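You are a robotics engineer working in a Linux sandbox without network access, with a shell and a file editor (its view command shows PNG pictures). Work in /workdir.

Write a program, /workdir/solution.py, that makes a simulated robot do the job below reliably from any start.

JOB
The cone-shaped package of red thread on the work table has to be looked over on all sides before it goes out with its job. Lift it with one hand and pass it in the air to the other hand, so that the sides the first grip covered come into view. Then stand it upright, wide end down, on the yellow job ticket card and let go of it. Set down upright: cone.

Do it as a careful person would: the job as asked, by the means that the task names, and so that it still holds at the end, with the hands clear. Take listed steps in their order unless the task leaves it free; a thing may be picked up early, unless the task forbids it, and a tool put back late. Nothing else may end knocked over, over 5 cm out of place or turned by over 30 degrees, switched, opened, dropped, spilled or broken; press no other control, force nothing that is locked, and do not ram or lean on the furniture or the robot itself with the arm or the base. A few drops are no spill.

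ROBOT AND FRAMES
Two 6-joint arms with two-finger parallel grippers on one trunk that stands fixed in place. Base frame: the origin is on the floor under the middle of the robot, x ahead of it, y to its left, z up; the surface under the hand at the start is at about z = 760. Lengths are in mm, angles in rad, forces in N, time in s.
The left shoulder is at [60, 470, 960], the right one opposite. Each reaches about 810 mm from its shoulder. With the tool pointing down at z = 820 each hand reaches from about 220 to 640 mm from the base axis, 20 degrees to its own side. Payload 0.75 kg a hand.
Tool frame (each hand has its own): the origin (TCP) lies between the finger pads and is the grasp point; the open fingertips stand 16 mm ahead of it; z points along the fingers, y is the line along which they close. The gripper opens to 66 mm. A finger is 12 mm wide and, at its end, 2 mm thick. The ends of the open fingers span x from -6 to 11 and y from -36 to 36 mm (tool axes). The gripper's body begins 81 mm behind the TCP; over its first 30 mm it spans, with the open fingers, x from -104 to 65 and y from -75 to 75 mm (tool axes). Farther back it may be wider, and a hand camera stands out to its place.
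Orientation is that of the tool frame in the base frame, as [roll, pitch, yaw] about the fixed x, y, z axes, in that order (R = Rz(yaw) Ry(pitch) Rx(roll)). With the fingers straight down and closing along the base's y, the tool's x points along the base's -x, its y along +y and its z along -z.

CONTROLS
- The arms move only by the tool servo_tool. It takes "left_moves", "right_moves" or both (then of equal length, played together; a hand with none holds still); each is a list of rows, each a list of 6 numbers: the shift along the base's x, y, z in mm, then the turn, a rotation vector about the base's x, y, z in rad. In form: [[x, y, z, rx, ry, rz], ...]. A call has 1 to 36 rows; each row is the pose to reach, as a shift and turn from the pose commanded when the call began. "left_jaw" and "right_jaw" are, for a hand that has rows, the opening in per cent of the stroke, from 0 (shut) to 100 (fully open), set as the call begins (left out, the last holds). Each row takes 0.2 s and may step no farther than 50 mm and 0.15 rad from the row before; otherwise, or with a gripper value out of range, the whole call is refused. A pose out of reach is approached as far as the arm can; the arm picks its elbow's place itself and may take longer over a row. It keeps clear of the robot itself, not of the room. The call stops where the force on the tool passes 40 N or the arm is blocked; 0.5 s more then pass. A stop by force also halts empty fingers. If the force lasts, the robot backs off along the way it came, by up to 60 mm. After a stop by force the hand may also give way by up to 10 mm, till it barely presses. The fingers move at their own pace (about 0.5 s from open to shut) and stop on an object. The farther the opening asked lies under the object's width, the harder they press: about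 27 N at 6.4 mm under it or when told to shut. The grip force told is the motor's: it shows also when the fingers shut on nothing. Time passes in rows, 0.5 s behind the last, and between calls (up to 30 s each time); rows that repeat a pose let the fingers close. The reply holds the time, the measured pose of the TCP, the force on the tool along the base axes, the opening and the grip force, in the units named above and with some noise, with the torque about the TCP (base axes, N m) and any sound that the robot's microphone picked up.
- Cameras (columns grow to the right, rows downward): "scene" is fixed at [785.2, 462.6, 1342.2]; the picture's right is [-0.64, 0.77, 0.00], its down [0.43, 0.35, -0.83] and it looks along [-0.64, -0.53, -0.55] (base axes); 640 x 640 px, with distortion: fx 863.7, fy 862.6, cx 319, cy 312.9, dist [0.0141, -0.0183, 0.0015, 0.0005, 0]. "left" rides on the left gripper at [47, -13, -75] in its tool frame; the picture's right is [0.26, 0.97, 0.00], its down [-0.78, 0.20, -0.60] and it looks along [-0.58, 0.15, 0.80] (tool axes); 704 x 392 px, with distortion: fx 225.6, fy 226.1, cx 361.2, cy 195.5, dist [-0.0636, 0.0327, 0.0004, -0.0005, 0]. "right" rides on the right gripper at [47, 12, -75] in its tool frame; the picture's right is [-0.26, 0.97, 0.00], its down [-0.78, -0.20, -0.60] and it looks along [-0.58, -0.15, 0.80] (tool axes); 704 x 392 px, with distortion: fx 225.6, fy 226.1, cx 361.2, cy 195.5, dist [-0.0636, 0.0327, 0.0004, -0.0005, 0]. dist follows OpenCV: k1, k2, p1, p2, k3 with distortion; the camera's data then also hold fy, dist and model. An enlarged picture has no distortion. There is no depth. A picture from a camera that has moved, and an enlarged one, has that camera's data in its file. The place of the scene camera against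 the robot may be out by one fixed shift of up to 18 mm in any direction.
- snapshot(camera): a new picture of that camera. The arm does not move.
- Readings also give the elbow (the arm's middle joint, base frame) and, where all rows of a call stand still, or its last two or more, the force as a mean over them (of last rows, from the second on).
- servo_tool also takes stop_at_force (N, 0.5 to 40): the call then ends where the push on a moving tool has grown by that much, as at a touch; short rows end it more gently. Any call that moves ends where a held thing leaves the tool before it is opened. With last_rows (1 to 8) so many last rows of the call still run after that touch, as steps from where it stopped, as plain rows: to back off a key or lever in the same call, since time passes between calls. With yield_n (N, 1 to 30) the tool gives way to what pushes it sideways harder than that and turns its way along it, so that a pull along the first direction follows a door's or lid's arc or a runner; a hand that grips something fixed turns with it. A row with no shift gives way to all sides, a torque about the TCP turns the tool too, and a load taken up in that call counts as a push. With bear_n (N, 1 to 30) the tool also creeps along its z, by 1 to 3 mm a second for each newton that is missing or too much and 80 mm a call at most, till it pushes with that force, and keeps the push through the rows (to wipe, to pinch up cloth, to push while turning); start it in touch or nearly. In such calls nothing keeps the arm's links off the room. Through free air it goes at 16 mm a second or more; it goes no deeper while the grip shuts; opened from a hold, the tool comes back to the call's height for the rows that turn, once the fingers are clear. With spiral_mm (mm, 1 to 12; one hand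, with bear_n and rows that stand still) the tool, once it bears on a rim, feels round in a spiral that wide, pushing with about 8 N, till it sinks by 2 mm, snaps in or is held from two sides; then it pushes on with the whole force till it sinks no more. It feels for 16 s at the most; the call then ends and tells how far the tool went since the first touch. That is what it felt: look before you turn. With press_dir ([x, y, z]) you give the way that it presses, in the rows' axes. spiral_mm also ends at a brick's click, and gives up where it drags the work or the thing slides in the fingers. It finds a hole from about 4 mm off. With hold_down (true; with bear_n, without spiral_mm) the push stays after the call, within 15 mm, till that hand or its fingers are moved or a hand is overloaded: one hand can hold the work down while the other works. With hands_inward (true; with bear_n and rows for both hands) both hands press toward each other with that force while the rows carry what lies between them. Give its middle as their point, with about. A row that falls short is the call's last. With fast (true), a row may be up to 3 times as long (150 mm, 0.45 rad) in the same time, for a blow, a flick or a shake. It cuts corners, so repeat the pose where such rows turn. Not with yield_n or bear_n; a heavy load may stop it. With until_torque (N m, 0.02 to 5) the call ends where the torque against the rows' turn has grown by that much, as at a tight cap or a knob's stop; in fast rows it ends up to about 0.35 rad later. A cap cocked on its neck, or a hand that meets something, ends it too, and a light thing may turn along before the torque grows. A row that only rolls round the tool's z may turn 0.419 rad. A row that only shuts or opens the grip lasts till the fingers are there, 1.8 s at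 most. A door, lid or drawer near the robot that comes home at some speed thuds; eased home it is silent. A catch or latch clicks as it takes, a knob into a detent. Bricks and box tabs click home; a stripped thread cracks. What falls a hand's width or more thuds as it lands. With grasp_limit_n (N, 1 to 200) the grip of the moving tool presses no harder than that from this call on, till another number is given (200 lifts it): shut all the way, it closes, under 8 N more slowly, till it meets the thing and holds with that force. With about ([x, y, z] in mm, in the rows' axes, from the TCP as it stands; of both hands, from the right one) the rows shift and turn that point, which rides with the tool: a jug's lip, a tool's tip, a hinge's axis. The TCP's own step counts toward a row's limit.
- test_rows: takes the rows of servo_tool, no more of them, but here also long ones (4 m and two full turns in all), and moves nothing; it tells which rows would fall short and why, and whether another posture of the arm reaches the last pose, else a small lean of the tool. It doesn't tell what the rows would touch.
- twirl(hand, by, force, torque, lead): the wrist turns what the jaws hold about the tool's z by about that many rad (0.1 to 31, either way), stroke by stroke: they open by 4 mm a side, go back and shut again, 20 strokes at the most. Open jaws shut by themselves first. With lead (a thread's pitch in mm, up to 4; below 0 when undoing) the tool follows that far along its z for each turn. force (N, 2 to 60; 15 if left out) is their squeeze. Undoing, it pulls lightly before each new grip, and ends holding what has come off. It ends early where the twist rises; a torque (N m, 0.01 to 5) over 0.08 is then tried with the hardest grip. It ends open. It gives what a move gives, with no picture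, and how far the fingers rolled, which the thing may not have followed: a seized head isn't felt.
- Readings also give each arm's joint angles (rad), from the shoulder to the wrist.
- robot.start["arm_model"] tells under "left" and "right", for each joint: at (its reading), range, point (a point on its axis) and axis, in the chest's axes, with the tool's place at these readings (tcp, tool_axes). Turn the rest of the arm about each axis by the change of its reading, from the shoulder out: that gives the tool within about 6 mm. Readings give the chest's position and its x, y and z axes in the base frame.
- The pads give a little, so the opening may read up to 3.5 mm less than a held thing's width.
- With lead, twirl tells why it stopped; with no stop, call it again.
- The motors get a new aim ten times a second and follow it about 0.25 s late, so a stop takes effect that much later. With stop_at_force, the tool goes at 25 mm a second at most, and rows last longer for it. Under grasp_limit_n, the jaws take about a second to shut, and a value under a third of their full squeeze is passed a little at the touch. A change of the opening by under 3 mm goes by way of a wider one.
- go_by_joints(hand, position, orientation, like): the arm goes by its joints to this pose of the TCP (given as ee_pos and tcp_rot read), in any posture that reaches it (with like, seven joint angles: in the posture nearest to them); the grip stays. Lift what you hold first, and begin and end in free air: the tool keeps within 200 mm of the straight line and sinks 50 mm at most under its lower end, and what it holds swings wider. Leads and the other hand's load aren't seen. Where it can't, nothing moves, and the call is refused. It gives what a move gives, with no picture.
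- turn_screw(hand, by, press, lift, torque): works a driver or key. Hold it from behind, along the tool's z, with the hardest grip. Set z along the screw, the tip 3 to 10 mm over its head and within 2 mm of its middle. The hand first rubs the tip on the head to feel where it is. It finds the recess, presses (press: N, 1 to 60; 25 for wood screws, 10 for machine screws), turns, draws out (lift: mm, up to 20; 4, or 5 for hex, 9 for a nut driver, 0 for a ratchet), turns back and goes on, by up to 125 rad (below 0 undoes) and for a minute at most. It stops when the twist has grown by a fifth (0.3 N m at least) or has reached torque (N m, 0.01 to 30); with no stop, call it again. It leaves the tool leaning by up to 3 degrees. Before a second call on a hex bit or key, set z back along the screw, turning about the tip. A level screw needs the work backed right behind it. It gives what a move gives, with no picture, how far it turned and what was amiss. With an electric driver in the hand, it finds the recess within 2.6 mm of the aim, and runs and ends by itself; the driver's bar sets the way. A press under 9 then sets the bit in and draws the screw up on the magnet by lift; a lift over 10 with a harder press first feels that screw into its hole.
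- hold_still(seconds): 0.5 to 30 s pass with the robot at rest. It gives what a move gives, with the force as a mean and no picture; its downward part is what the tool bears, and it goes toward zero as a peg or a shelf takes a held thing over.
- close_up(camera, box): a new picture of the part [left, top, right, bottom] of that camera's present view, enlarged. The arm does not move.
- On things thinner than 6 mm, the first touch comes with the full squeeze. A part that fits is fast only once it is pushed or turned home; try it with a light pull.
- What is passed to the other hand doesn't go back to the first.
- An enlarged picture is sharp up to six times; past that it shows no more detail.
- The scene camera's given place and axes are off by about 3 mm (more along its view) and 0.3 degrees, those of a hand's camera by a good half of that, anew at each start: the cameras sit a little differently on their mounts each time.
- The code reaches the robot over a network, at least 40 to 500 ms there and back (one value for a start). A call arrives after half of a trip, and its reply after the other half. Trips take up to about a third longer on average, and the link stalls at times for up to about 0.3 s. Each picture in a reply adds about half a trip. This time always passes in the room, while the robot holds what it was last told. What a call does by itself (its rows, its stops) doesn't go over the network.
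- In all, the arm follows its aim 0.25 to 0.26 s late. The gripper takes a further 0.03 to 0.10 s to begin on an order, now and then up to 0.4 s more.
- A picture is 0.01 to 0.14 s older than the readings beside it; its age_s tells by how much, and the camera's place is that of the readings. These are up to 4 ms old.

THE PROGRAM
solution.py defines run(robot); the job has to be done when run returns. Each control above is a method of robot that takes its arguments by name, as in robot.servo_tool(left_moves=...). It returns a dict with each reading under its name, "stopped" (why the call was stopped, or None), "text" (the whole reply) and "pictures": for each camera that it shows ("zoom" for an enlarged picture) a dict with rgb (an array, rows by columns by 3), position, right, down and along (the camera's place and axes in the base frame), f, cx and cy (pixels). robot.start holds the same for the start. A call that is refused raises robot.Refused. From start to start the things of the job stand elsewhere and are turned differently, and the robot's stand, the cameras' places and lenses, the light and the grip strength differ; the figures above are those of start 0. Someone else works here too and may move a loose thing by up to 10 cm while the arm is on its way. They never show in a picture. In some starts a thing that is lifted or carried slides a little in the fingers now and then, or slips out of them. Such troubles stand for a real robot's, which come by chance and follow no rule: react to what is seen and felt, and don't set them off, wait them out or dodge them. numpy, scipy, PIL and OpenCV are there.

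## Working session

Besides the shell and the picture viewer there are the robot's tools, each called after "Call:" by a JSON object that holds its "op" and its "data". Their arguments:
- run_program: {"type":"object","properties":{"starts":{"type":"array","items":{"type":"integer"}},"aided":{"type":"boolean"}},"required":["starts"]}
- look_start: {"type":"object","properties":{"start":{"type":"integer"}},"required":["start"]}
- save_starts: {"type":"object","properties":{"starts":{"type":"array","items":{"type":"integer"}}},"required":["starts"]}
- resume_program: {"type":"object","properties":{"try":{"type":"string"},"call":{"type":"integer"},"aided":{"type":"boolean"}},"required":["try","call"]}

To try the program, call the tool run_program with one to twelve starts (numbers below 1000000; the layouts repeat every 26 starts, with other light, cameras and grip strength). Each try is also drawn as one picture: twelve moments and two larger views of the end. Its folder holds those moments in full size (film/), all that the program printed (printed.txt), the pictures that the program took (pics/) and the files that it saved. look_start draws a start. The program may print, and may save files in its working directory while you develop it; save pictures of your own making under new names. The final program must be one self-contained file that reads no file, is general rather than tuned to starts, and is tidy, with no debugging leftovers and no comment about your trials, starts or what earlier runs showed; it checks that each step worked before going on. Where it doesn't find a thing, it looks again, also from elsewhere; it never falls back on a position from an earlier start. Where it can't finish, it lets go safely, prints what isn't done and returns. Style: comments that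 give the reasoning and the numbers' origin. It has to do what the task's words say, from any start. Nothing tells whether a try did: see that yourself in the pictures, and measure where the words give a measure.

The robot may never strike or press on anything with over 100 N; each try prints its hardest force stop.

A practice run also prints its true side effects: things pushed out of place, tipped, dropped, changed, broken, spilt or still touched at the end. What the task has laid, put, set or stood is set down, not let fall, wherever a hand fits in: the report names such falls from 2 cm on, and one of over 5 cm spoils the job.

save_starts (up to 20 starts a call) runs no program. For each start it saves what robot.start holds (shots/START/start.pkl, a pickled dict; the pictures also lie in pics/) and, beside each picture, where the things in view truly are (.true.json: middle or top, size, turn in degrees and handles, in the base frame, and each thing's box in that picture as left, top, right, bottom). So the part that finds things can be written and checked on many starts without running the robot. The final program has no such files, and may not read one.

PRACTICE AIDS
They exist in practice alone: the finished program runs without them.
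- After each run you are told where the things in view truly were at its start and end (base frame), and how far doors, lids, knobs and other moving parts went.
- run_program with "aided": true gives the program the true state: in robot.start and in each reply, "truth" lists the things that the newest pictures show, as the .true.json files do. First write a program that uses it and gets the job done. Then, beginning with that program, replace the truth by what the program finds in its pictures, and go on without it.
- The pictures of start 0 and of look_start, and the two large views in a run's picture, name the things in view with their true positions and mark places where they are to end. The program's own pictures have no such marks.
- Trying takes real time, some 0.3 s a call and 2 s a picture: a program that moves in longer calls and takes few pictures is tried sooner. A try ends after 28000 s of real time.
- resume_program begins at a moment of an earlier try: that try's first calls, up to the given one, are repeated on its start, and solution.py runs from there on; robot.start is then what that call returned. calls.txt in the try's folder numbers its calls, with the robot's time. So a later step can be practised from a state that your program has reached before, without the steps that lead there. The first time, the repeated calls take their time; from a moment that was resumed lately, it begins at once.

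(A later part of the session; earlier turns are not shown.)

View /workdir/pics/m0.png

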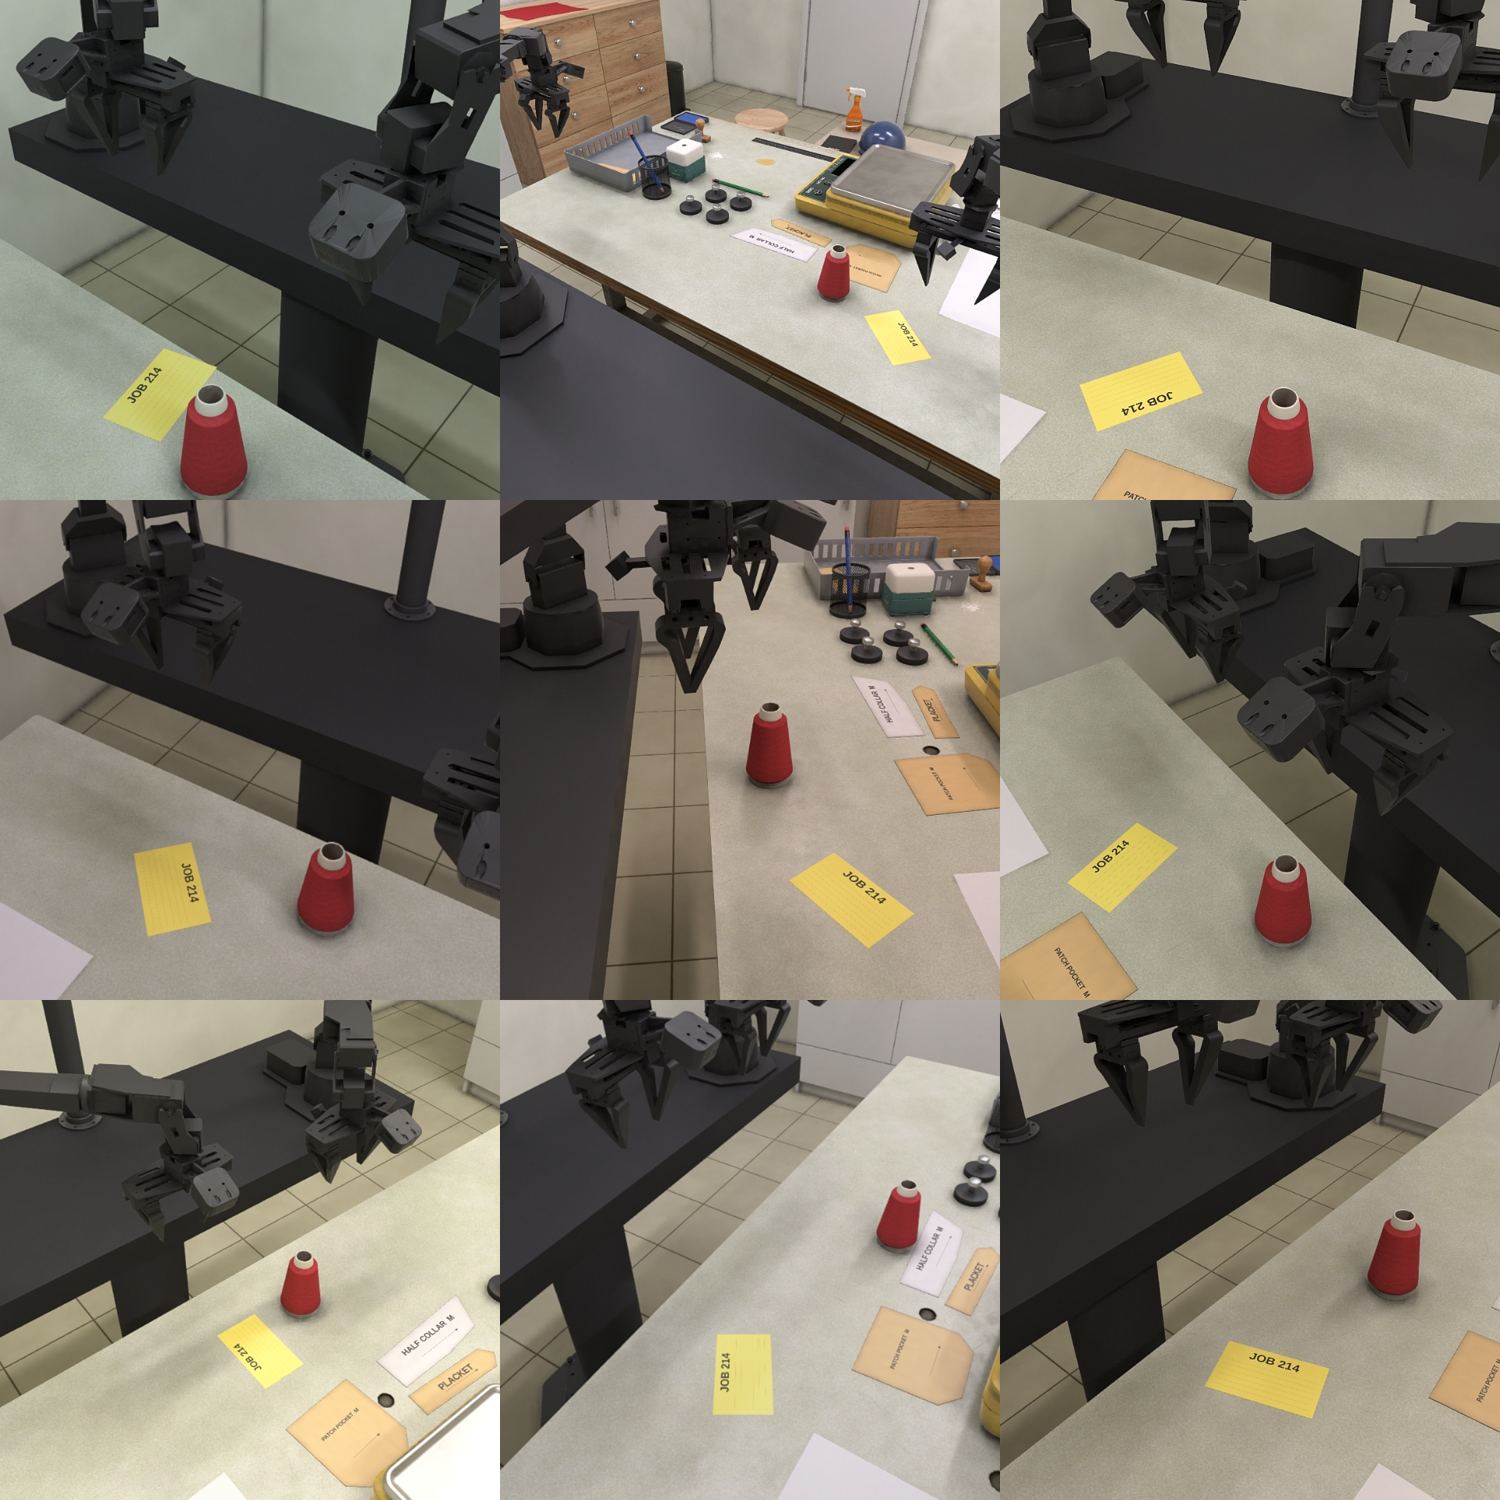

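View /workdir/pics/m1.png

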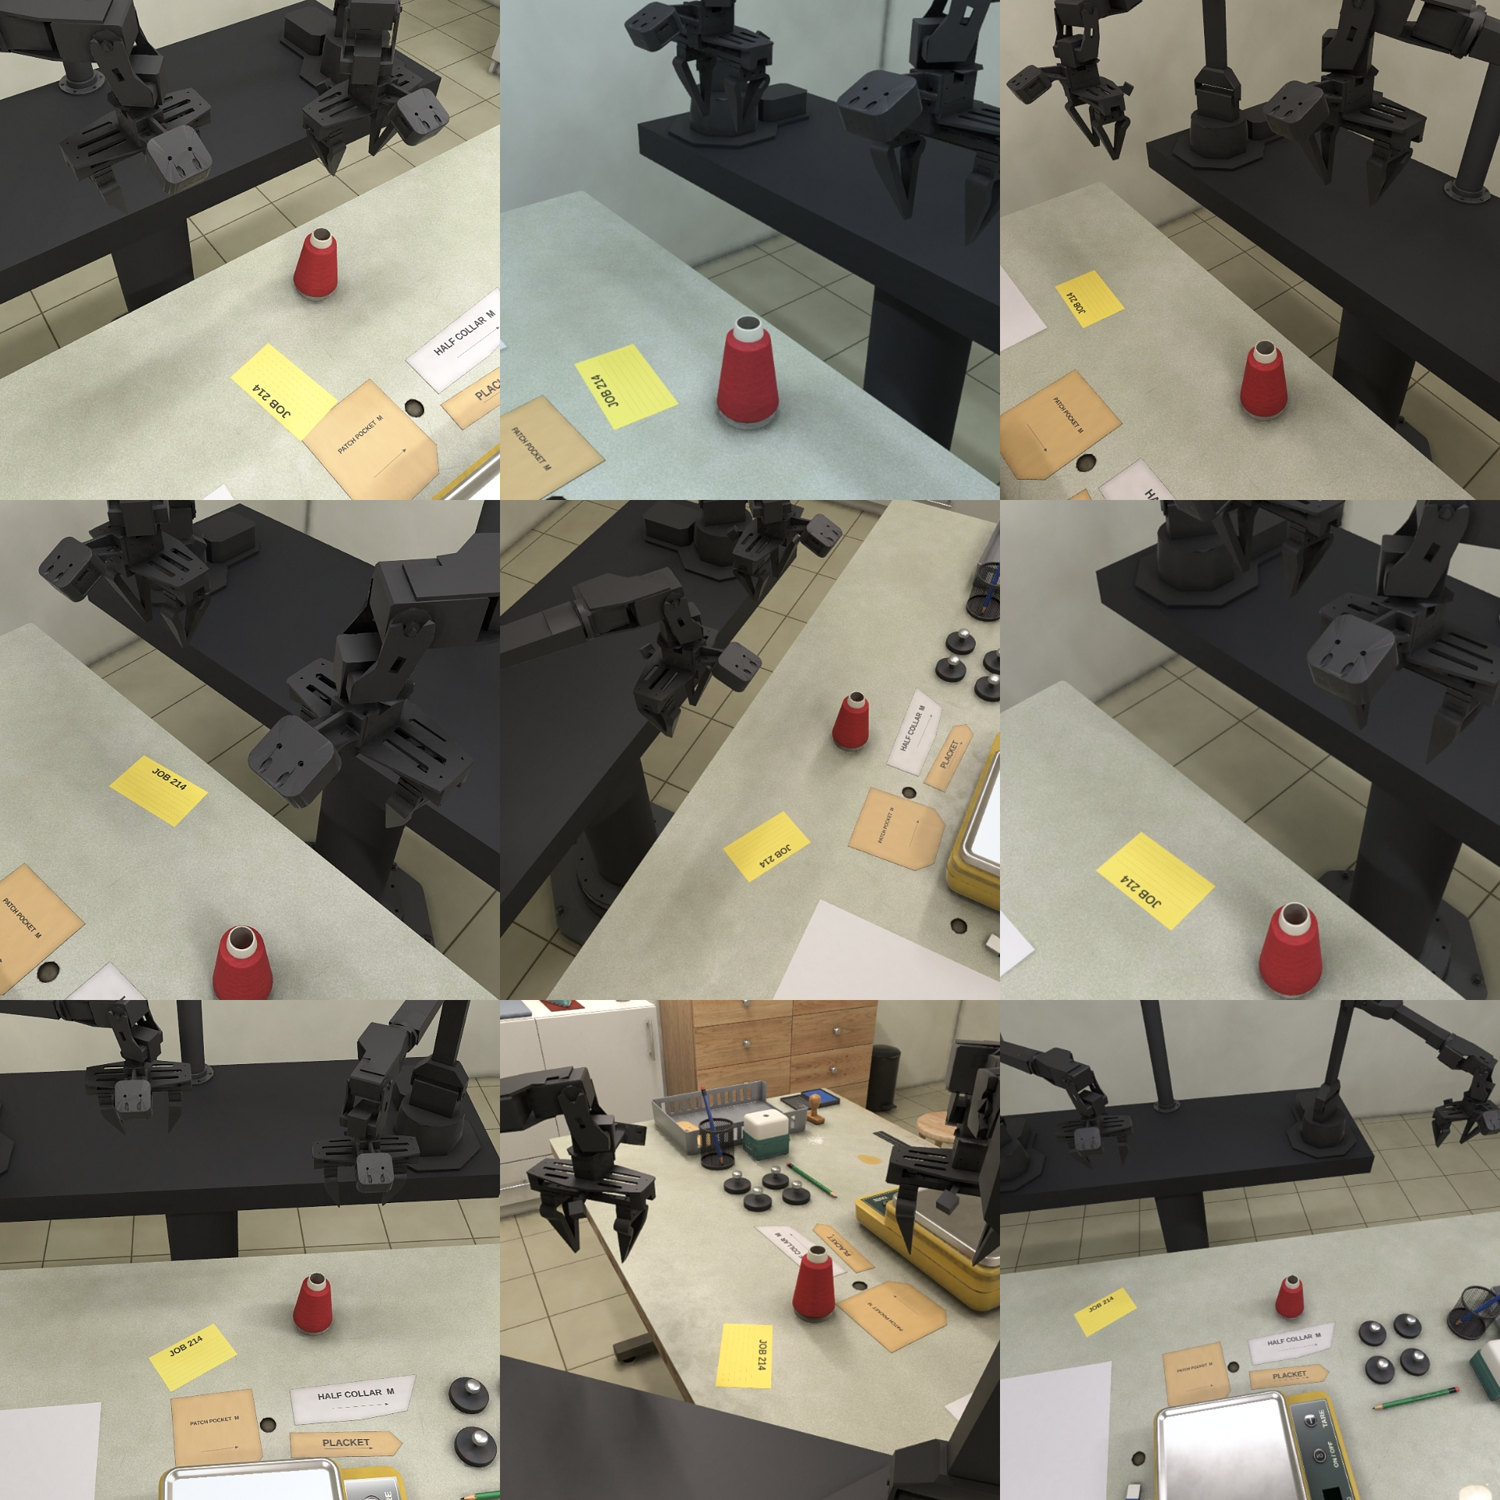

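View /workdir/pics/m2.png

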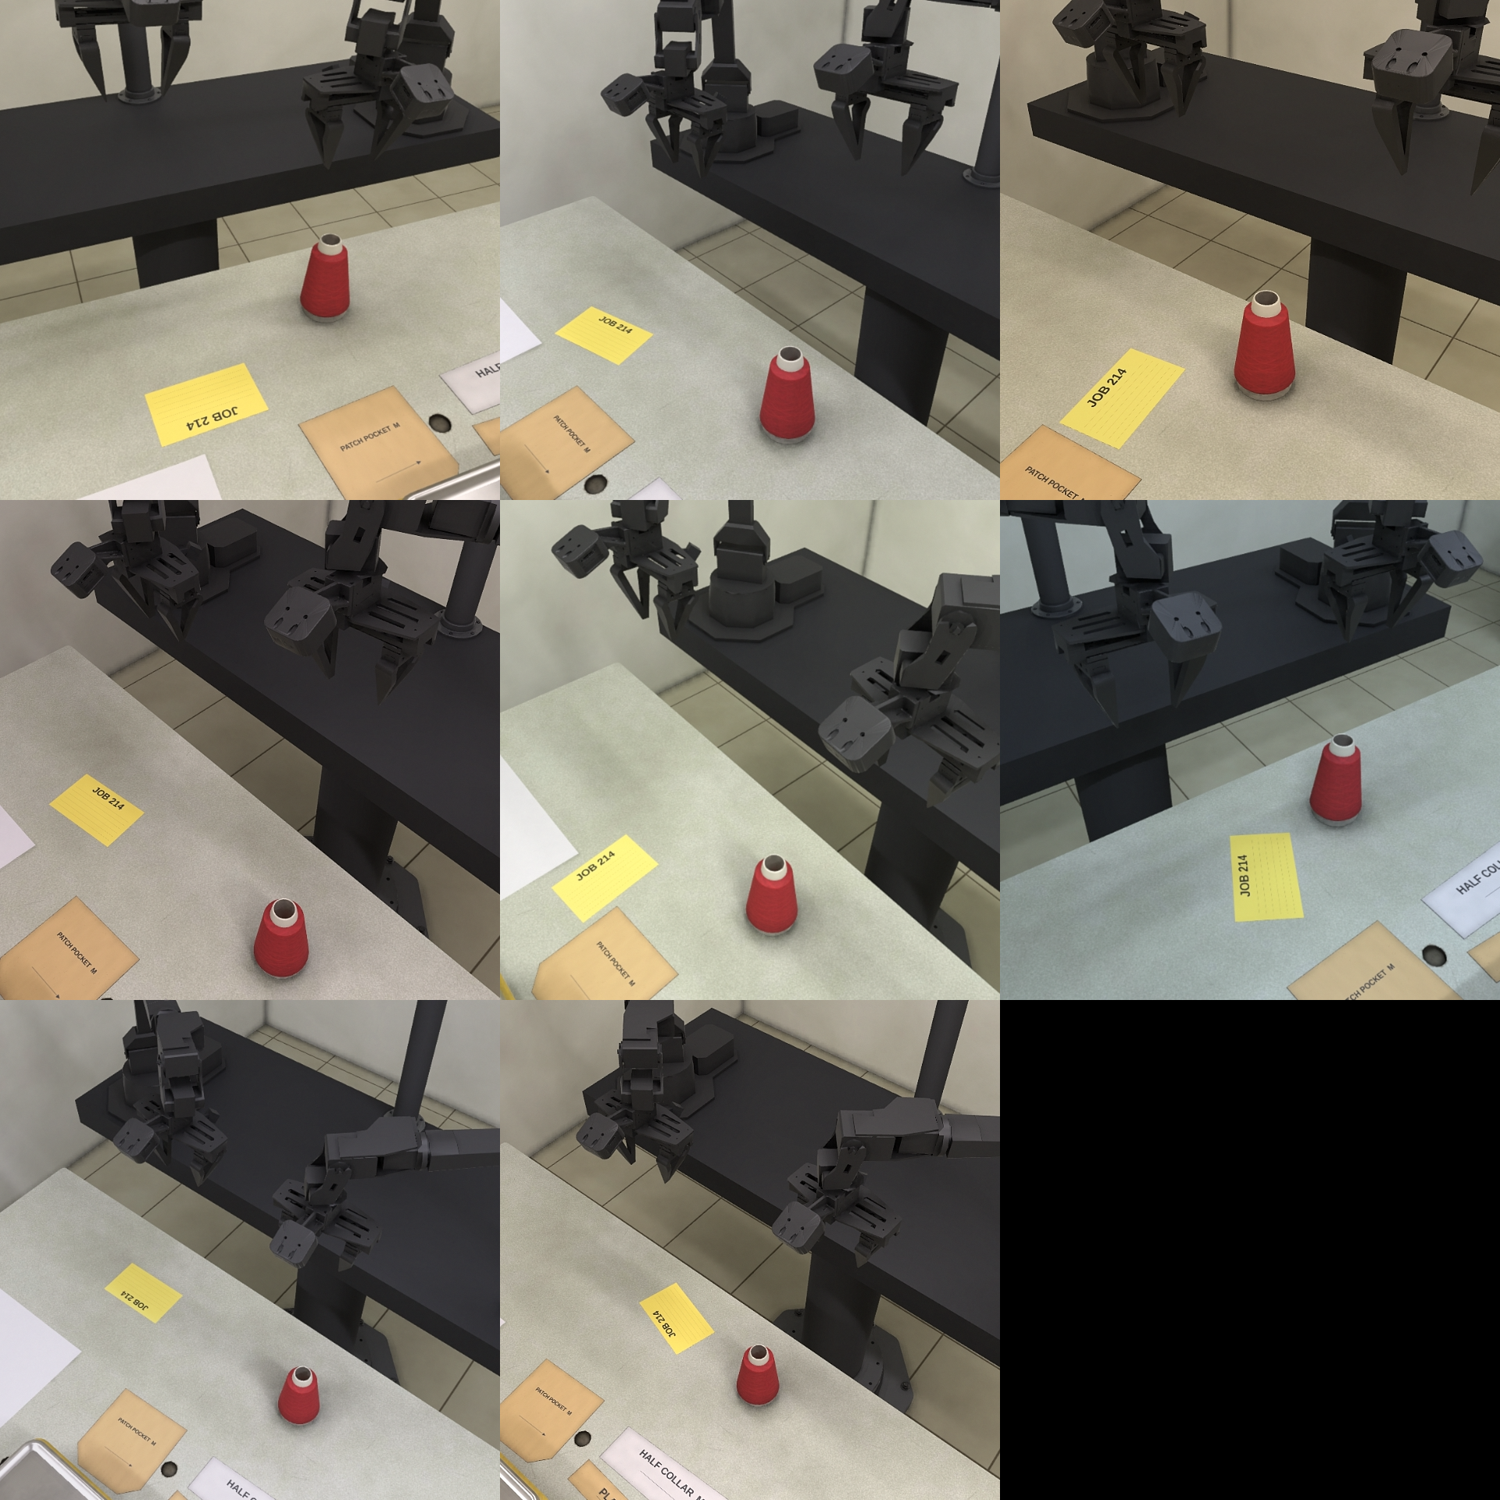

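```bash
cd /workdir; cat > solution.py <<'E'
import numpy as np, pickle
def run(robot):
    out=[]
    for cam,box in [('scene',[240,385,400,565]),('scene',[130,0,350,220]),('scene',[420,60,640,330]),('left',[150,40,350,200])]:
        r=robot.close_up(camera=cam,box=box)
        print(r['text'][:600]); print({k:(v if k!='rgb' else v.shape) for k,v in r['pictures']['zoom'].items()})
        out.append(r)
    r=robot.snapshot(camera='left'); print(r.keys(), r['text'][:300], r['pictures'].keys())
    r=robot.servo_tool(left_moves=[[0,0,0,0,0,0]]*3,left_jaw=0); print(r.keys(), r['text'], r['pictures'].keys()); out.append(r)
    r=robot.servo_tool(left_moves=[[0,0,0,0,0,0]]*3,left_jaw=50); print(r['text'], r['pictures'].keys()); out.append(r)
    r=robot.test_rows(left_moves=[[100,0,0,0,0,0],[400,0,0,0,0,0]]); print(r)
    r=robot.hold_still(seconds=0.5); print(r)
    pickle.dump(out,open('out.pkl','wb'))
E
```

```text
(no output)
```

Call:
{"op": "run_program", "data": {"starts": [10], "aided": true}}

```text
start 10: the program ran to its end; ended at 5 s after 9 calls; force stops 0; side effects: none; picture: runs/003_start10/film.png
truly, at the start (base frame, mm): cone of thread middle [464.0, 107.0, 818.0], turned -1.0 degrees; job ticket middle [548.0, -15.0, 760.0], turned -97.0 degrees; collar pattern middle [651.0, 240.0, 760.0], turned 91.0 degrees; pattern weight middle [660.0, 415.0, 780.0], turned 170.0 degrees
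truly, at the end (base frame, mm): cone of thread middle [464.0, 107.0, 818.0], turned -1.0 degrees; job ticket middle [548.0, -15.0, 760.0], turned -97.0 degrees; collar pattern middle [651.0, 240.0, 760.0], turned 91.0 degrees; pattern weight middle [660.0, 415.0, 780.0], turned 170.0 degrees
0, 240.0, 760.0], 'size': [210.0, 72.0, 1.0], 'yaw': 91.0, 'tilt': 0, 'foot_top_z': [760.0, 761.0]}, {'name': 'pattern weight', 'centre': [660.0, 415.0, 780.0], 'size': [60.0, 60.0, 41.0], 'yaw': 170.0, 'tilt': 0, 'foot_top_z': [760.0, 801.0]}], 'pictures': {}}
{'stopped': None, 'text': 't: 4.7\nleft_ee_pos: [349.8, 229.7, 1013.2]\nleft_tcp_rot: [3.134, -0.007, 3.142]\nleft_wrist_force: [-1.3, 1.5, -2.2]\nleft_mean force: [-2.16, 2.06, -2.4]\nleft_moment: [-0.26, -0.2, 0.02]\nleft_gripper_width: 33.0\nleft_grip_force: 0.1\nleft_joint angles: [0.693, 0.073, 0.0, 1.637, 0.0, 1.442, 0.691]\nleft_elbow: [121.7, 418.7, 1252.9]\nright_ee_pos: [339.8, -98.3, 1020.9]\nright_tcp_rot: [-3.131, -0.009, -3.14]\nright_wrist_force: [4.3, 6.0, 2.7]\nright_mean force: [3.9, 5.26, 3.32]\nright_moment: [-0.15, 0.25, 0.03]\nright_gripper_width: 66.0\nright_grip_force: 0.0\nright_joint angles: [0.925, 0.386, 0.0, 1.168, 0.002, 1.602, 0.923]\nright_elbow: [159.7, -332.8, 1218.1]\nchest position: [0.2, 0.0, 960.2]\nchest axes: [[1.0, 0.0, 0.0], [0.0, 1.0, 0.0], [0.0, 0.0, 1.0]]', 't': 4.7, 'left_ee_pos': [349.8, 229.7, 1013.2], 'left_tcp_rot': [3.134, -0.007, 3.142], 'left_wrist_force': [-1.3, 1.5, -2.2], 'left_mean force': [-2.16, 2.06, -2.4], 'left_moment': [-0.26, -0.2, 0.02], 'left_gripper_width': 33.0, 'left_grip_force': 0.1, 'left_joint angles': [0.693, 0.073, 0.0, 1.637, 0.0, 1.442, 0.691], 'left_elbow': [121.7, 418.7, 1252.9], 'right_ee_pos': [339.8, -98.3, 1020.9], 'right_tcp_rot': [-3.131, -0.009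, -3.14], 'right_wrist_force': [4.3, 6.0, 2.7], 'right_mean force': [3.9, 5.26, 3.32], 'right_moment': [-0.15, 0.25, 0.03], 'right_gripper_width': 66.0, 'right_grip_force': 0.0, 'right_joint angles': [0.925, 0.386, 0.0, 1.168, 0.002, 1.602, 0.923], 'right_elbow': [159.7, -332.8, 1218.1], 'chest position': [0.2, 0.0, 960.2], 'chest axes': [[1.0, 0.0, 0.0], [0.0, 1.0, 0.0], [0.0, 0.0, 1.0]], 'truth': [{'name': 'cone of thread', 'centre': [464.0, 107.0, 818.0], 'size': [68.0, 68.0, 117.0], 'yaw': -1.0, 'tilt': 0, 'foot_top_z': [760.0, 877.0]}, {'name': 'job ticket', 'centre': [548.0, -15.0, 760.0], 'size': [127.0, 76.0, 0.0], 'yaw': -97.0, 'tilt': 0, 'foot_top_z': [760.0, 760.0]}, {'name': 'collar pattern', 'centre': [651.0, 240.0, 760.0], 'size': [210.0, 72.0, 1.0], 'yaw': 91.0, 'tilt': 0, 'foot_top_z': [760.0, 761.0]}, {'name': 'pattern weight', 'centre': [660.0, 415.0, 780.0], 'size': [60.0, 60.0, 41.0], 'yaw': 170.0, 'tilt': 0, 'foot_top_z': [760.0, 801.0]}], 'pictures': {}}
```

```bash
cd /workdir; ls runs/003_start10 runs/003_start10/*/; cat runs/003_start10/calls.txt; cut -c1-420 runs/003_start10/printed.txt | grep -v '^\(left\|right\|chest\)' | head -40; grep -o "'stopped': None, 'text': '[^']*'" runs/003_start10/printed.txt | head -1
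```

```text
runs/003_start10:
calls.txt
film
film.png
out.pkl
pics
printed.txt
solution.py

runs/003_start10/film/:
00_0s.png
01_0s.png
02_0s.png
03_0s.png
04_0s.png
05_0s.png
06_5s.png
07_5s.png
08_5s.png
09_5s.png
10_5s.png
11_5s.png

runs/003_start10/pics/:
000_left.json
000_left.png
000_right.json
000_right.png
000_scene.json
000_scene.png
001_zoom.json
001_zoom.png
002_zoom.json
002_zoom.png
003_zoom.json
003_zoom.png
004_zoom.json
004_zoom.png
005_left.json
005_left.png
1 0.1 s close_up
2 0.2 s close_up
3 0.3 s close_up
4 0.4 s close_up
5 0.5 s snapshot
6 2.1 s servo_tool
7 3.5 s servo_tool
8 3.6 s test_rows
9 4.7 s hold_still
3.56 times; it has an f, cx and cy of its own
{'position': array([ 818.9,  547.7, 1279.9]), 'right': array([-0.779 ,  0.6271,  0.    ]), 'down': array([ 0.3037,  0.3773, -0.8749]), 'along': array([-0.5486, -0.6815, -0.4843]), 'f': 3075.5, 'cx': 316.4, 'cy': -256.8, 'age_s': 0.025, 'rgb': (640, 640, 3)}
2.90 times; it has an f, cx and cy of its own
{'position': array([ 818.9,  547.7, 1279.9]), 'right': array([-0.779 ,  0.6271,  0.    ]), 'down': array([ 0.3037,  0.3773, -0.8749]), 'along': array([-0.5486, -0.6815, -0.4843]), 'f': 2508.6, 'cx': 549.3, 'cy': 910.1, 'age_s': 0.035, 'rgb': (640, 640, 3)}
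2.37 times; it has an f, cx and cy of its own
{'position': array([ 818.9,  547.7, 1279.9]), 'right': array([-0.779 ,  0.6271,  0.    ]), 'down': array([ 0.3037,  0.3773, -0.8749]), 'along': array([-0.5486, -0.6815, -0.4843]), 'f': 2045.0, 'cx': -134.2, 'cy': 599.4, 'age_s': 0.055, 'rgb': (640, 640, 3)}
2.37 times; it has an f, cx and cy of its own
{'position': array([ 302.8,  215.5, 1089.2]), 'right': array([-0.2559,  0.9667,  0.0095]), 'down': array([0.7809, 0.2009, 0.5915]), 'along': array([ 0.57  ,  0.1588, -0.8062]), 'f': 535.4, 'cx': 623.4, 'cy': 379.5, 'age_s': 0.03, 'rgb': (390, 704, 3)}
dict_keys(['stopped', 'text', 'taken', 'truth', 'pictures']) taken dict_keys(['left'])
dict_keys(['stopped', 'text', 't', 'left_ee_pos', 'left_tcp_rot', 'left_wrist_force', 'left_mean force', 'left_moment', 'left_gripper_width', 'left_grip_force', 'left_joint angles', 'left_elbow', 'right_ee_pos', 'right_tcp_rot', 'right_wrist_force', 'right_mean force', 'right_moment', 'right_gripper_width', 'right_grip_force', 'right_joint angles', 'right_elbow', "left joints allow a turn about the tool's z of", 'che
t: 3.5
{'stopped': None, 'text': 'left hand would fall short: row 2 (row 2: the arm is stretched; short by 197.0 mm and 0.0 rad; no clear posture reaches the last pose from here)', 'left hand would fall short': 'row 2 (row 2: the arm is stretched; short by 197.0 mm and 0.0 rad; no clear posture reaches the last pose from here)', 'truth': [{'name': 'cone of thread', 'centre': [464.0, 107.0, 818.0], 'size': [68.0, 68.0, 117.0
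{'stopped': None, 'text': 't: 4.7\nleft_ee_pos: [349.8, 229.7, 1013.2]\nleft_tcp_rot: [3.134, -0.007, 3.142]\nleft_wrist_force: [-1.3, 1.5, -2.2]\nleft_mean force: [-2.16, 2.06, -2.4]\nleft_moment: [-0.26, -0.2, 0.02]\nleft_gripper_width: 33.0\nleft_grip_force: 0.1\nleft_joint angles: [0.693, 0.073, 0.0, 1.637, 0.0, 1.442, 0.691]\nleft_elbow: [121.7, 418.7, 1252.9]\nright_ee_pos: [339.8, -98.3, 1020.9]\nright_tcp_rot
'stopped': None, 'text': 'left hand would fall short: row 2 (row 2: the arm is stretched; short by 197.0 mm and 0.0 rad; no clear posture reaches the last pose from here)'
```

```bash
cd /workdir; python3 -c "
from PIL import Image
W=Image.new('RGB',(1344,1280))
for j,n in enumerate(['001_zoom','002_zoom','003_zoom','004_zoom']):
    W.paste(Image.open(f'runs/003_start10/pics/{n}.png'),(640*(j%2),640*(j//2)))
W.save('pics/m.png')
import pickle
o=pickle.load(open('runs/003_start10/out.pkl','rb'))
print(o[4]['text'])
"
```

```text
t: 2.1
left_ee_pos: [349.7, 229.7, 1013.0]
left_tcp_rot: [3.134, -0.007, 3.142]
left_wrist_force: [-1.8, 2.0, -2.3]
left_mean force: [-2.49, 2.37, -2.46]
left_moment: [-0.23, -0.23, -0.01]
left_gripper_width: 0.2
left_grip_force: 25.8
left_joint angles: [0.693, 0.073, 0.0, 1.637, 0.0, 1.442, 0.691]
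left_elbow: [121.7, 418.7, 1252.9]
right_ee_pos: [339.8, -98.2, 1021.1]
right_tcp_rot: [-3.131, -0.009, -3.14]
right_wrist_force: [4.7, 6.5, 4.6]
right_mean force: [5.21, 6.77, 4.3]
right_moment: [-0.23, 0.3, -0.01]
right_gripper_width: 66.0
right_grip_force: 0.1
right_joint angles: [0.925, 0.386, 0.0, 1.168, 0.002, 1.602, 0.923]
right_elbow: [159.7, -332.8, 1218.1]
left joints allow a turn about the tool's z of: [3.665, -2.269]
chest position: [0.2, 0.0, 960.2]
chest axes: [[1.0, 0.0, 0.0], [0.0, 1.0, 0.0], [0.0, 0.0, 1.0]]
```

View /workdir/pics/m.png

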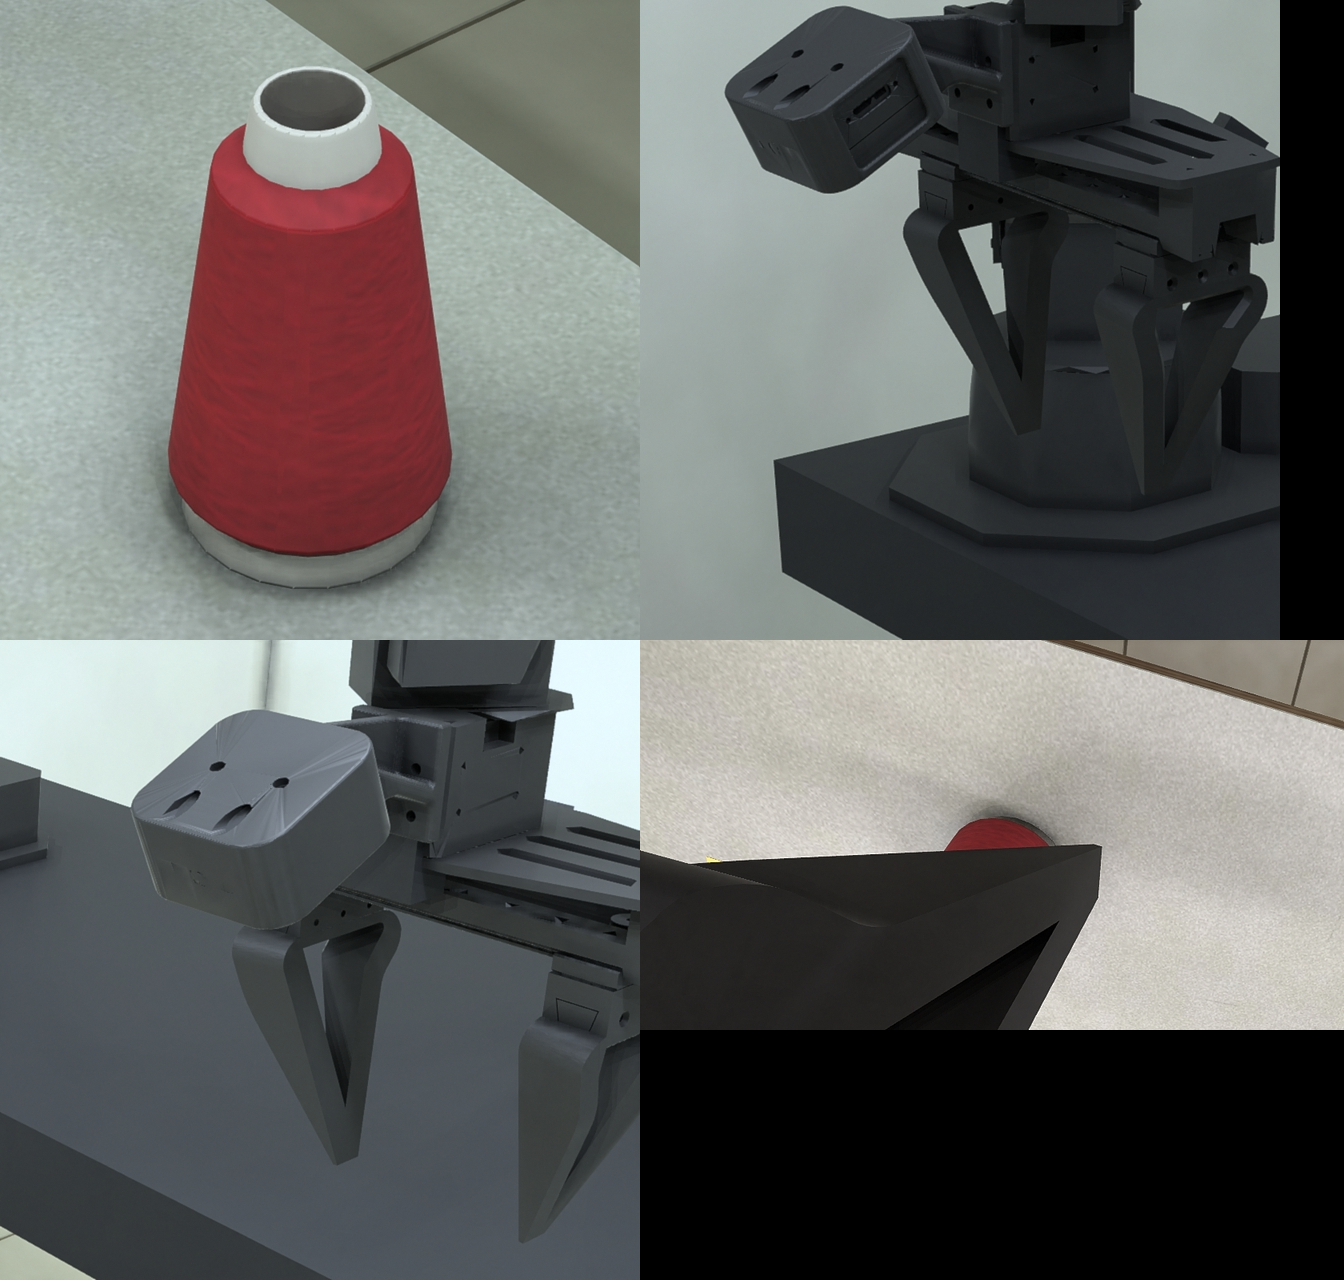

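```bash
cd /workdir; cat > prof.py <<'E'
import numpy as np, json, cv2
from scipy.optimize import least_squares
c=json.load(open('runs/003_start10/pics/001_zoom.json'))
im=cv2.imread('runs/003_start10/pics/001_zoom.png')
Rc=np.array([c['right'],c['down'],c['along']]); p0=np.array(c['position'])
def proj(P):
    q=(P-p0)@Rc.T; return np.c_[q[:,0]/q[:,2]*c['f']+c['cx'],q[:,1]/q[:,2]*c['f']+c['cy']]
t=np.linspace(0,2*np.pi,720)
def ring(b,h,r): return proj(b+np.c_[r*np.cos(t),r*np.sin(t),h+0*t])
obs=[(59.5,138),(68.5,190),(101,230),(141.5,553),(129,588)]
def res(x):
    b=x[:3]; r=[x[3],x[4],x[5],34,x[6]]; h=[117,x[7],x[8],x[9],0]; o=[]
    for (w,f),ri,hi in zip(obs,r,h):
        u=ring(b,hi,ri); o+=[np.ptp(u[:,0])/2-w,u[:,1].max()-f]
    o.append(ring(b,0,30)[:,0].mean()-310.5)
    o.append(ring(b,117,r[0])[:,1].min()-66.5)
    return o
s=least_squares(res,[464,107,760,14,16,23,31,103,98,12]); print(s.x.round(1),s.fun.round(1))
x=s.x
big=cv2.resize(im,None,fx=2,fy=2,interpolation=cv2.INTER_CUBIC)
for r,h in zip([x[3],x[4],x[5],34,x[6]],[117,x[7],x[8],x[9],0]):
    for u in ring(x[:3],h,r)[::8]: cv2.circle(big,tuple(((u+.5)*2-.5).round().astype(int)),1,(0,255,0),-1)
cv2.imwrite('pics/m.png',big[80:1230,280:960])
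E
python3 prof.py
```

```text
[464.8 105.5 757.1  13.5  15.6  23.   31.4 104.1  98.7  13.6] [ 0.6 -0.6  0.   0.  -0.  -0.  -0.5 -0.  -0.1  0.2 -0.   0.4]
```

View /workdir/pics/m.png

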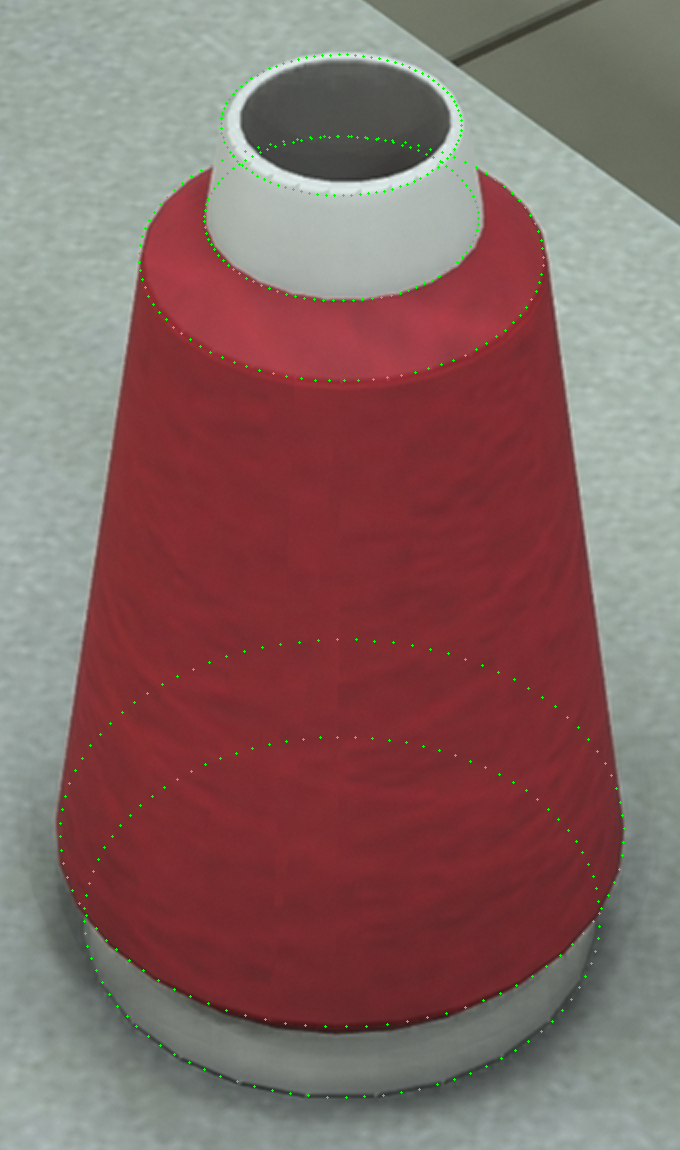

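```bash
cd /workdir; cat > solution.py <<'E'
import numpy as np, pickle
from scipy.spatial.transform import Rotation as Rot
np.set_printoptions(precision=1,suppress=True,linewidth=200)
SH={'left':np.array([60,470,960.]),'right':np.array([60,-470,960.])}
def frame(az,pitch,roll=0):
    return (Rot.from_euler('z',az)*Rot.from_euler('y',np.pi/2+pitch)*Rot.from_euler('z',roll)).as_matrix()
def azim(h,p): d=p-SH[h]; return np.arctan2(d[1],d[0])
LOG=[]
def run(robot):
    S={'r':robot.start}
    cmd={}
    for h in SH:
        p=np.array(robot.start[h+'_ee_pos']); cmd[h]=[p,np.pi/2,None]
        R=frame(0,np.pi/2); cmd[h][2]=azim(h,p)   # roll
        assert np.allclose(frame(azim(h,p),np.pi/2,cmd[h][2]),R,atol=1e-6)
    def go(h,p,pitch,step=35,tail=0,**kw):
        p0,t0,r0=cmd[h]; R0=frame(azim(h,p0),t0,r0); p=np.array(p,float)
        n=int(max(1,np.ceil(np.linalg.norm(p-p0)/step),np.ceil((abs(pitch-t0)+abs(r0))/0.11)))
        rows=[]
        for s in np.arange(1,n+1)/n:
            q=p0+s*(p-p0); R=frame(azim(h,q),t0+s*(pitch-t0),r0*(1-s))
            rows.append(list(q-p0)+list(Rot.from_matrix(R@R0.T).as_rotvec()))
        rows+=[rows[-1]]*tail
        r=robot.servo_tool(**{h+'_moves':rows},**kw); S['r']=r
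        cmd[h]=[p,pitch,0]
        Rm=Rot.from_euler('xyz',r[h+'_tcp_rot']).as_matrix()
        e=np.degrees(Rot.from_matrix(frame(azim(h,p),pitch).T@Rm).as_rotvec())
        c=[t for t in r['truth'] if t['name'].startswith('cone')]
        print(h[0],r['t'],'cmd',p,'err',np.array(r[h+'_ee_pos'])-p,'rot',e,'q',np.round(r[h+'_joint angles'],2).tolist(),'F',r[h+'_wrist_force'],'w',r[h+'_gripper_width'],r['stopped'],c and (c[0]['centre'],c[0]['tilt']))
        return r
    def snap(c,tag):
        r=robot.snapshot(camera=c); LOG.append((tag,c,r['pictures'][c],{k:v for k,v in S['r'].items() if k!='pictures'},r['truth']))
    T={t['name']:t for t in robot.start['truth']}
    c=np.array(T['cone of thread']['centre']); c[2]=760
    g=c+[0,0,92]; th=np.radians(65); z=frame(azim('left',g),th)[:,2]
    go('right',[330,-200,960],np.radians(50))
    go('right',[330,-200,900],np.radians(20))
    snap('right','far')
    for d in [130,70,35,0]:
        go('left',g-d*z+[0,0,6],th); snap('left',f'pre{d}')
    snap('scene','pre0')
    go('left',cmd['left'][0],th,tail=4,left_jaw=0); snap('left','shut')
    go('left',cmd['left'][0]+[0,0,60],th,step=15); snap('left','lift')
    go('left',[470,30,920],th,step=20); snap('left','carry'); snap('scene','carry'); snap('right','carry')
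    for dy in [1,1,1,1,1,-1,-1,-1,-1,-1,-1,-1,-1]:
        go('right',cmd['right'][0]+2*dy*np.array([-.7,.7,0]),np.radians(20))
    for dy in [1,1,1,1,-1,-1,-1,-1,-1]:
        go('right',cmd['right'][0]+2*dy*np.array([0,0,1]),np.radians(20))
    g=np.array([470,30,880.]); th=np.radians(20); z=frame(azim('right',g),th)[:,2]
    for d in [130,80]:
        go('right',g-d*z,th); snap('right',f'pre{d}')
    snap('scene','pre');snap('left','pre')
    pickle.dump(LOG,open('out.pkl','wb'))
E
```

```text
(no output)
```

Call:
{"op": "run_program", "data": {"starts": [10], "aided": true}}

```text
start 10: the program ran to its end; ended at 38 s after 48 calls; force stops 0; side effects: cone red is still touched; picture: runs/004_start10/film.png
truly, at the start (base frame, mm): cone of thread middle [464.0, 107.0, 818.0], turned -1.0 degrees; job ticket middle [548.0, -15.0, 760.0], turned -97.0 degrees; collar pattern middle [651.0, 240.0, 760.0], turned 91.0 degrees; pattern weight middle [660.0, 415.0, 780.0], turned 170.0 degrees
truly, at the end (base frame, mm): cone of thread middle [472.0, 27.0, 877.0], turned -6.0 degrees; job ticket middle [548.0, -15.0, 760.0], turned -97.0 degrees; patch pocket pattern middle [695.0, 15.0, 760.0], turned 94.0 degrees; collar pattern middle [651.0, 240.0, 760.0], turned 91.0 degrees; placket pattern middle [725.0, 210.0, 760.0], turned 87.0 degrees; tare key middle [838.0, 219.0, 815.0], slid to -0.0 (shut 0.0, open 2.0)
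truly, parts that move: tare key slides from 0 (shut) to 2 (open) mm: -0 at the start, -0 to -0 on the way, -0 at the end
26.0 cmd [ 331.4 -201.4  900. ] err [-2.1  0.6  7.6] rot [-0.9  0.2 -0.2] q [0.78, 0.07, 0.0, 2.68, -0.03, -0.83, 0.01] F [1.4, 2.6, 7.6] w 66.0 None ([471.0, 28.0, 878.0], 0)
r 26.8 cmd [ 332.8 -202.8  900. ] err [-1.6  0.5  7.3] rot [-0.8  0.2 -0.2] q [0.77, 0.07, 0.0, 2.69, -0.02, -0.83, 0.01] F [-2.9, -0.9, 7.9] w 66.0 None ([471.0, 28.0, 878.0], 0)
r 27.5 cmd [ 334.2 -204.2  900. ] err [-1.6 -0.1  7.6] rot [-0.6  0.2 -0. ] q [0.76, 0.07, 0.0, 2.69, -0.02, -0.83, 0.01] F [0.2, 2.2, 7.6] w 66.0 None ([471.0, 28.0, 878.0], 0)
r 28.3 cmd [ 334.2 -204.2  902. ] err [-1.5 -0.6  5.1] rot [-0.5  0.4 -0. ] q [0.76, 0.07, 0.0, 2.69, -0.02, -0.83, 0.01] F [-1.0, 1.6, -1.5] w 66.0 None ([471.0, 28.0, 878.0], 0)
r 29.1 cmd [ 334.2 -204.2  904. ] err [-2.  -1.4  0.7] rot [-0.5  1.1 -0. ] q [0.76, 0.07, 0.0, 2.69, -0.02, -0.82, 0.01] F [0.8, -0.2, -9.0] w 66.0 None ([471.0, 28.0, 877.0], 0)
r 29.9 cmd [ 334.2 -204.2  906. ] err [-2.3 -1.9 -2.7] rot [-0.5  1.6 -0.1] q [0.76, 0.07, 0.0, 2.69, -0.02, -0.81, 0.01] F [2.8, 0.9, -13.6] w 66.0 None ([471.0, 28.0, 877.0], 0)
r 30.7 cmd [ 334.2 -204.2  908. ] err [-2.1 -2.  -2.4] rot [-0.5  1.6 -0.1] q [0.76, 0.06, 0.0, 2.69, -0.02, -0.8, 0.01] F [3.2, 1.5, -15.0] w 66.0 None ([471.0, 27.0, 877.0], 0)
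r 31.4 cmd [ 334.2 -204.2  906. ] err [-2.1 -1.9 -0.3] rot [-0.5  1.5 -0.1] q [0.76, 0.06, 0.0, 2.68, -0.02, -0.8, 0.01] F [2.6, 1.7, -6.0] w 66.0 None ([471.0, 27.0, 877.0], 0)
r 32.2 cmd [ 334.2 -204.2  904. ] err [-1.8 -1.3  3.5] rot [-0.5  1.  -0.1] q [0.76, 0.06, 0.0, 2.68, -0.02, -0.81, 0.01] F [1.3, 0.5, 0.6] w 66.0 None ([472.0, 27.0, 877.0], 0)
r 33.0 cmd [ 334.2 -204.2  902. ] err [-1.4 -0.6  7.4] rot [-0.5  0.4 -0. ] q [0.76, 0.06, 0.0, 2.69, -0.02, -0.82, 0.01] F [1.2, -1.9, 6.7] w 66.0 None ([472.0, 27.0, 877.0], 0)
r 34.0 cmd [ 334.2 -204.2  900. ] err [-1.1 -0.2  9.3] rot [-0.6  0.1 -0. ] q [0.76, 0.07, 0.0, 2.69, -0.02, -0.83, 0.01] F [-0.2, 0.4, 9.9] w 66.0 None ([472.0, 27.0, 877.0], 0)
r 34.8 cmd [ 334.2 -204.2  898. ] err [-1.1 -0.1 10.2] rot [-0.6 -0.   0. ] q [0.76, 0.07, 0.0, 2.69, -0.02, -0.84, 0.01] F [1.5, 1.3, 9.6] w 66.0 None ([472.0, 27.0, 877.0], 0)
r 36.5 cmd [392.5 -64.5 924.5] err [-1.  -3.3  3.6] rot [-0.3  0.7 -0.1] q [0.88, 0.29, 0.0, 2.16, -0.03, -0.52, 0.02] F [-6.6, -9.8, 4.7] w 66.0 None ([472.0, 27.0, 877.0], 0)
r 37.6 cmd [422.3 -28.1 907.4] err [-1.7 -4.7  2.1] rot [-0.2  0.6 -0.1] q [0.88, 0.44, 0.0, 1.98, -0.02, -0.49, 0.01] F [-8.1, -10.5, 3.5] w 66.0 None ([472.0, 27.0, 877.0], 0)
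```

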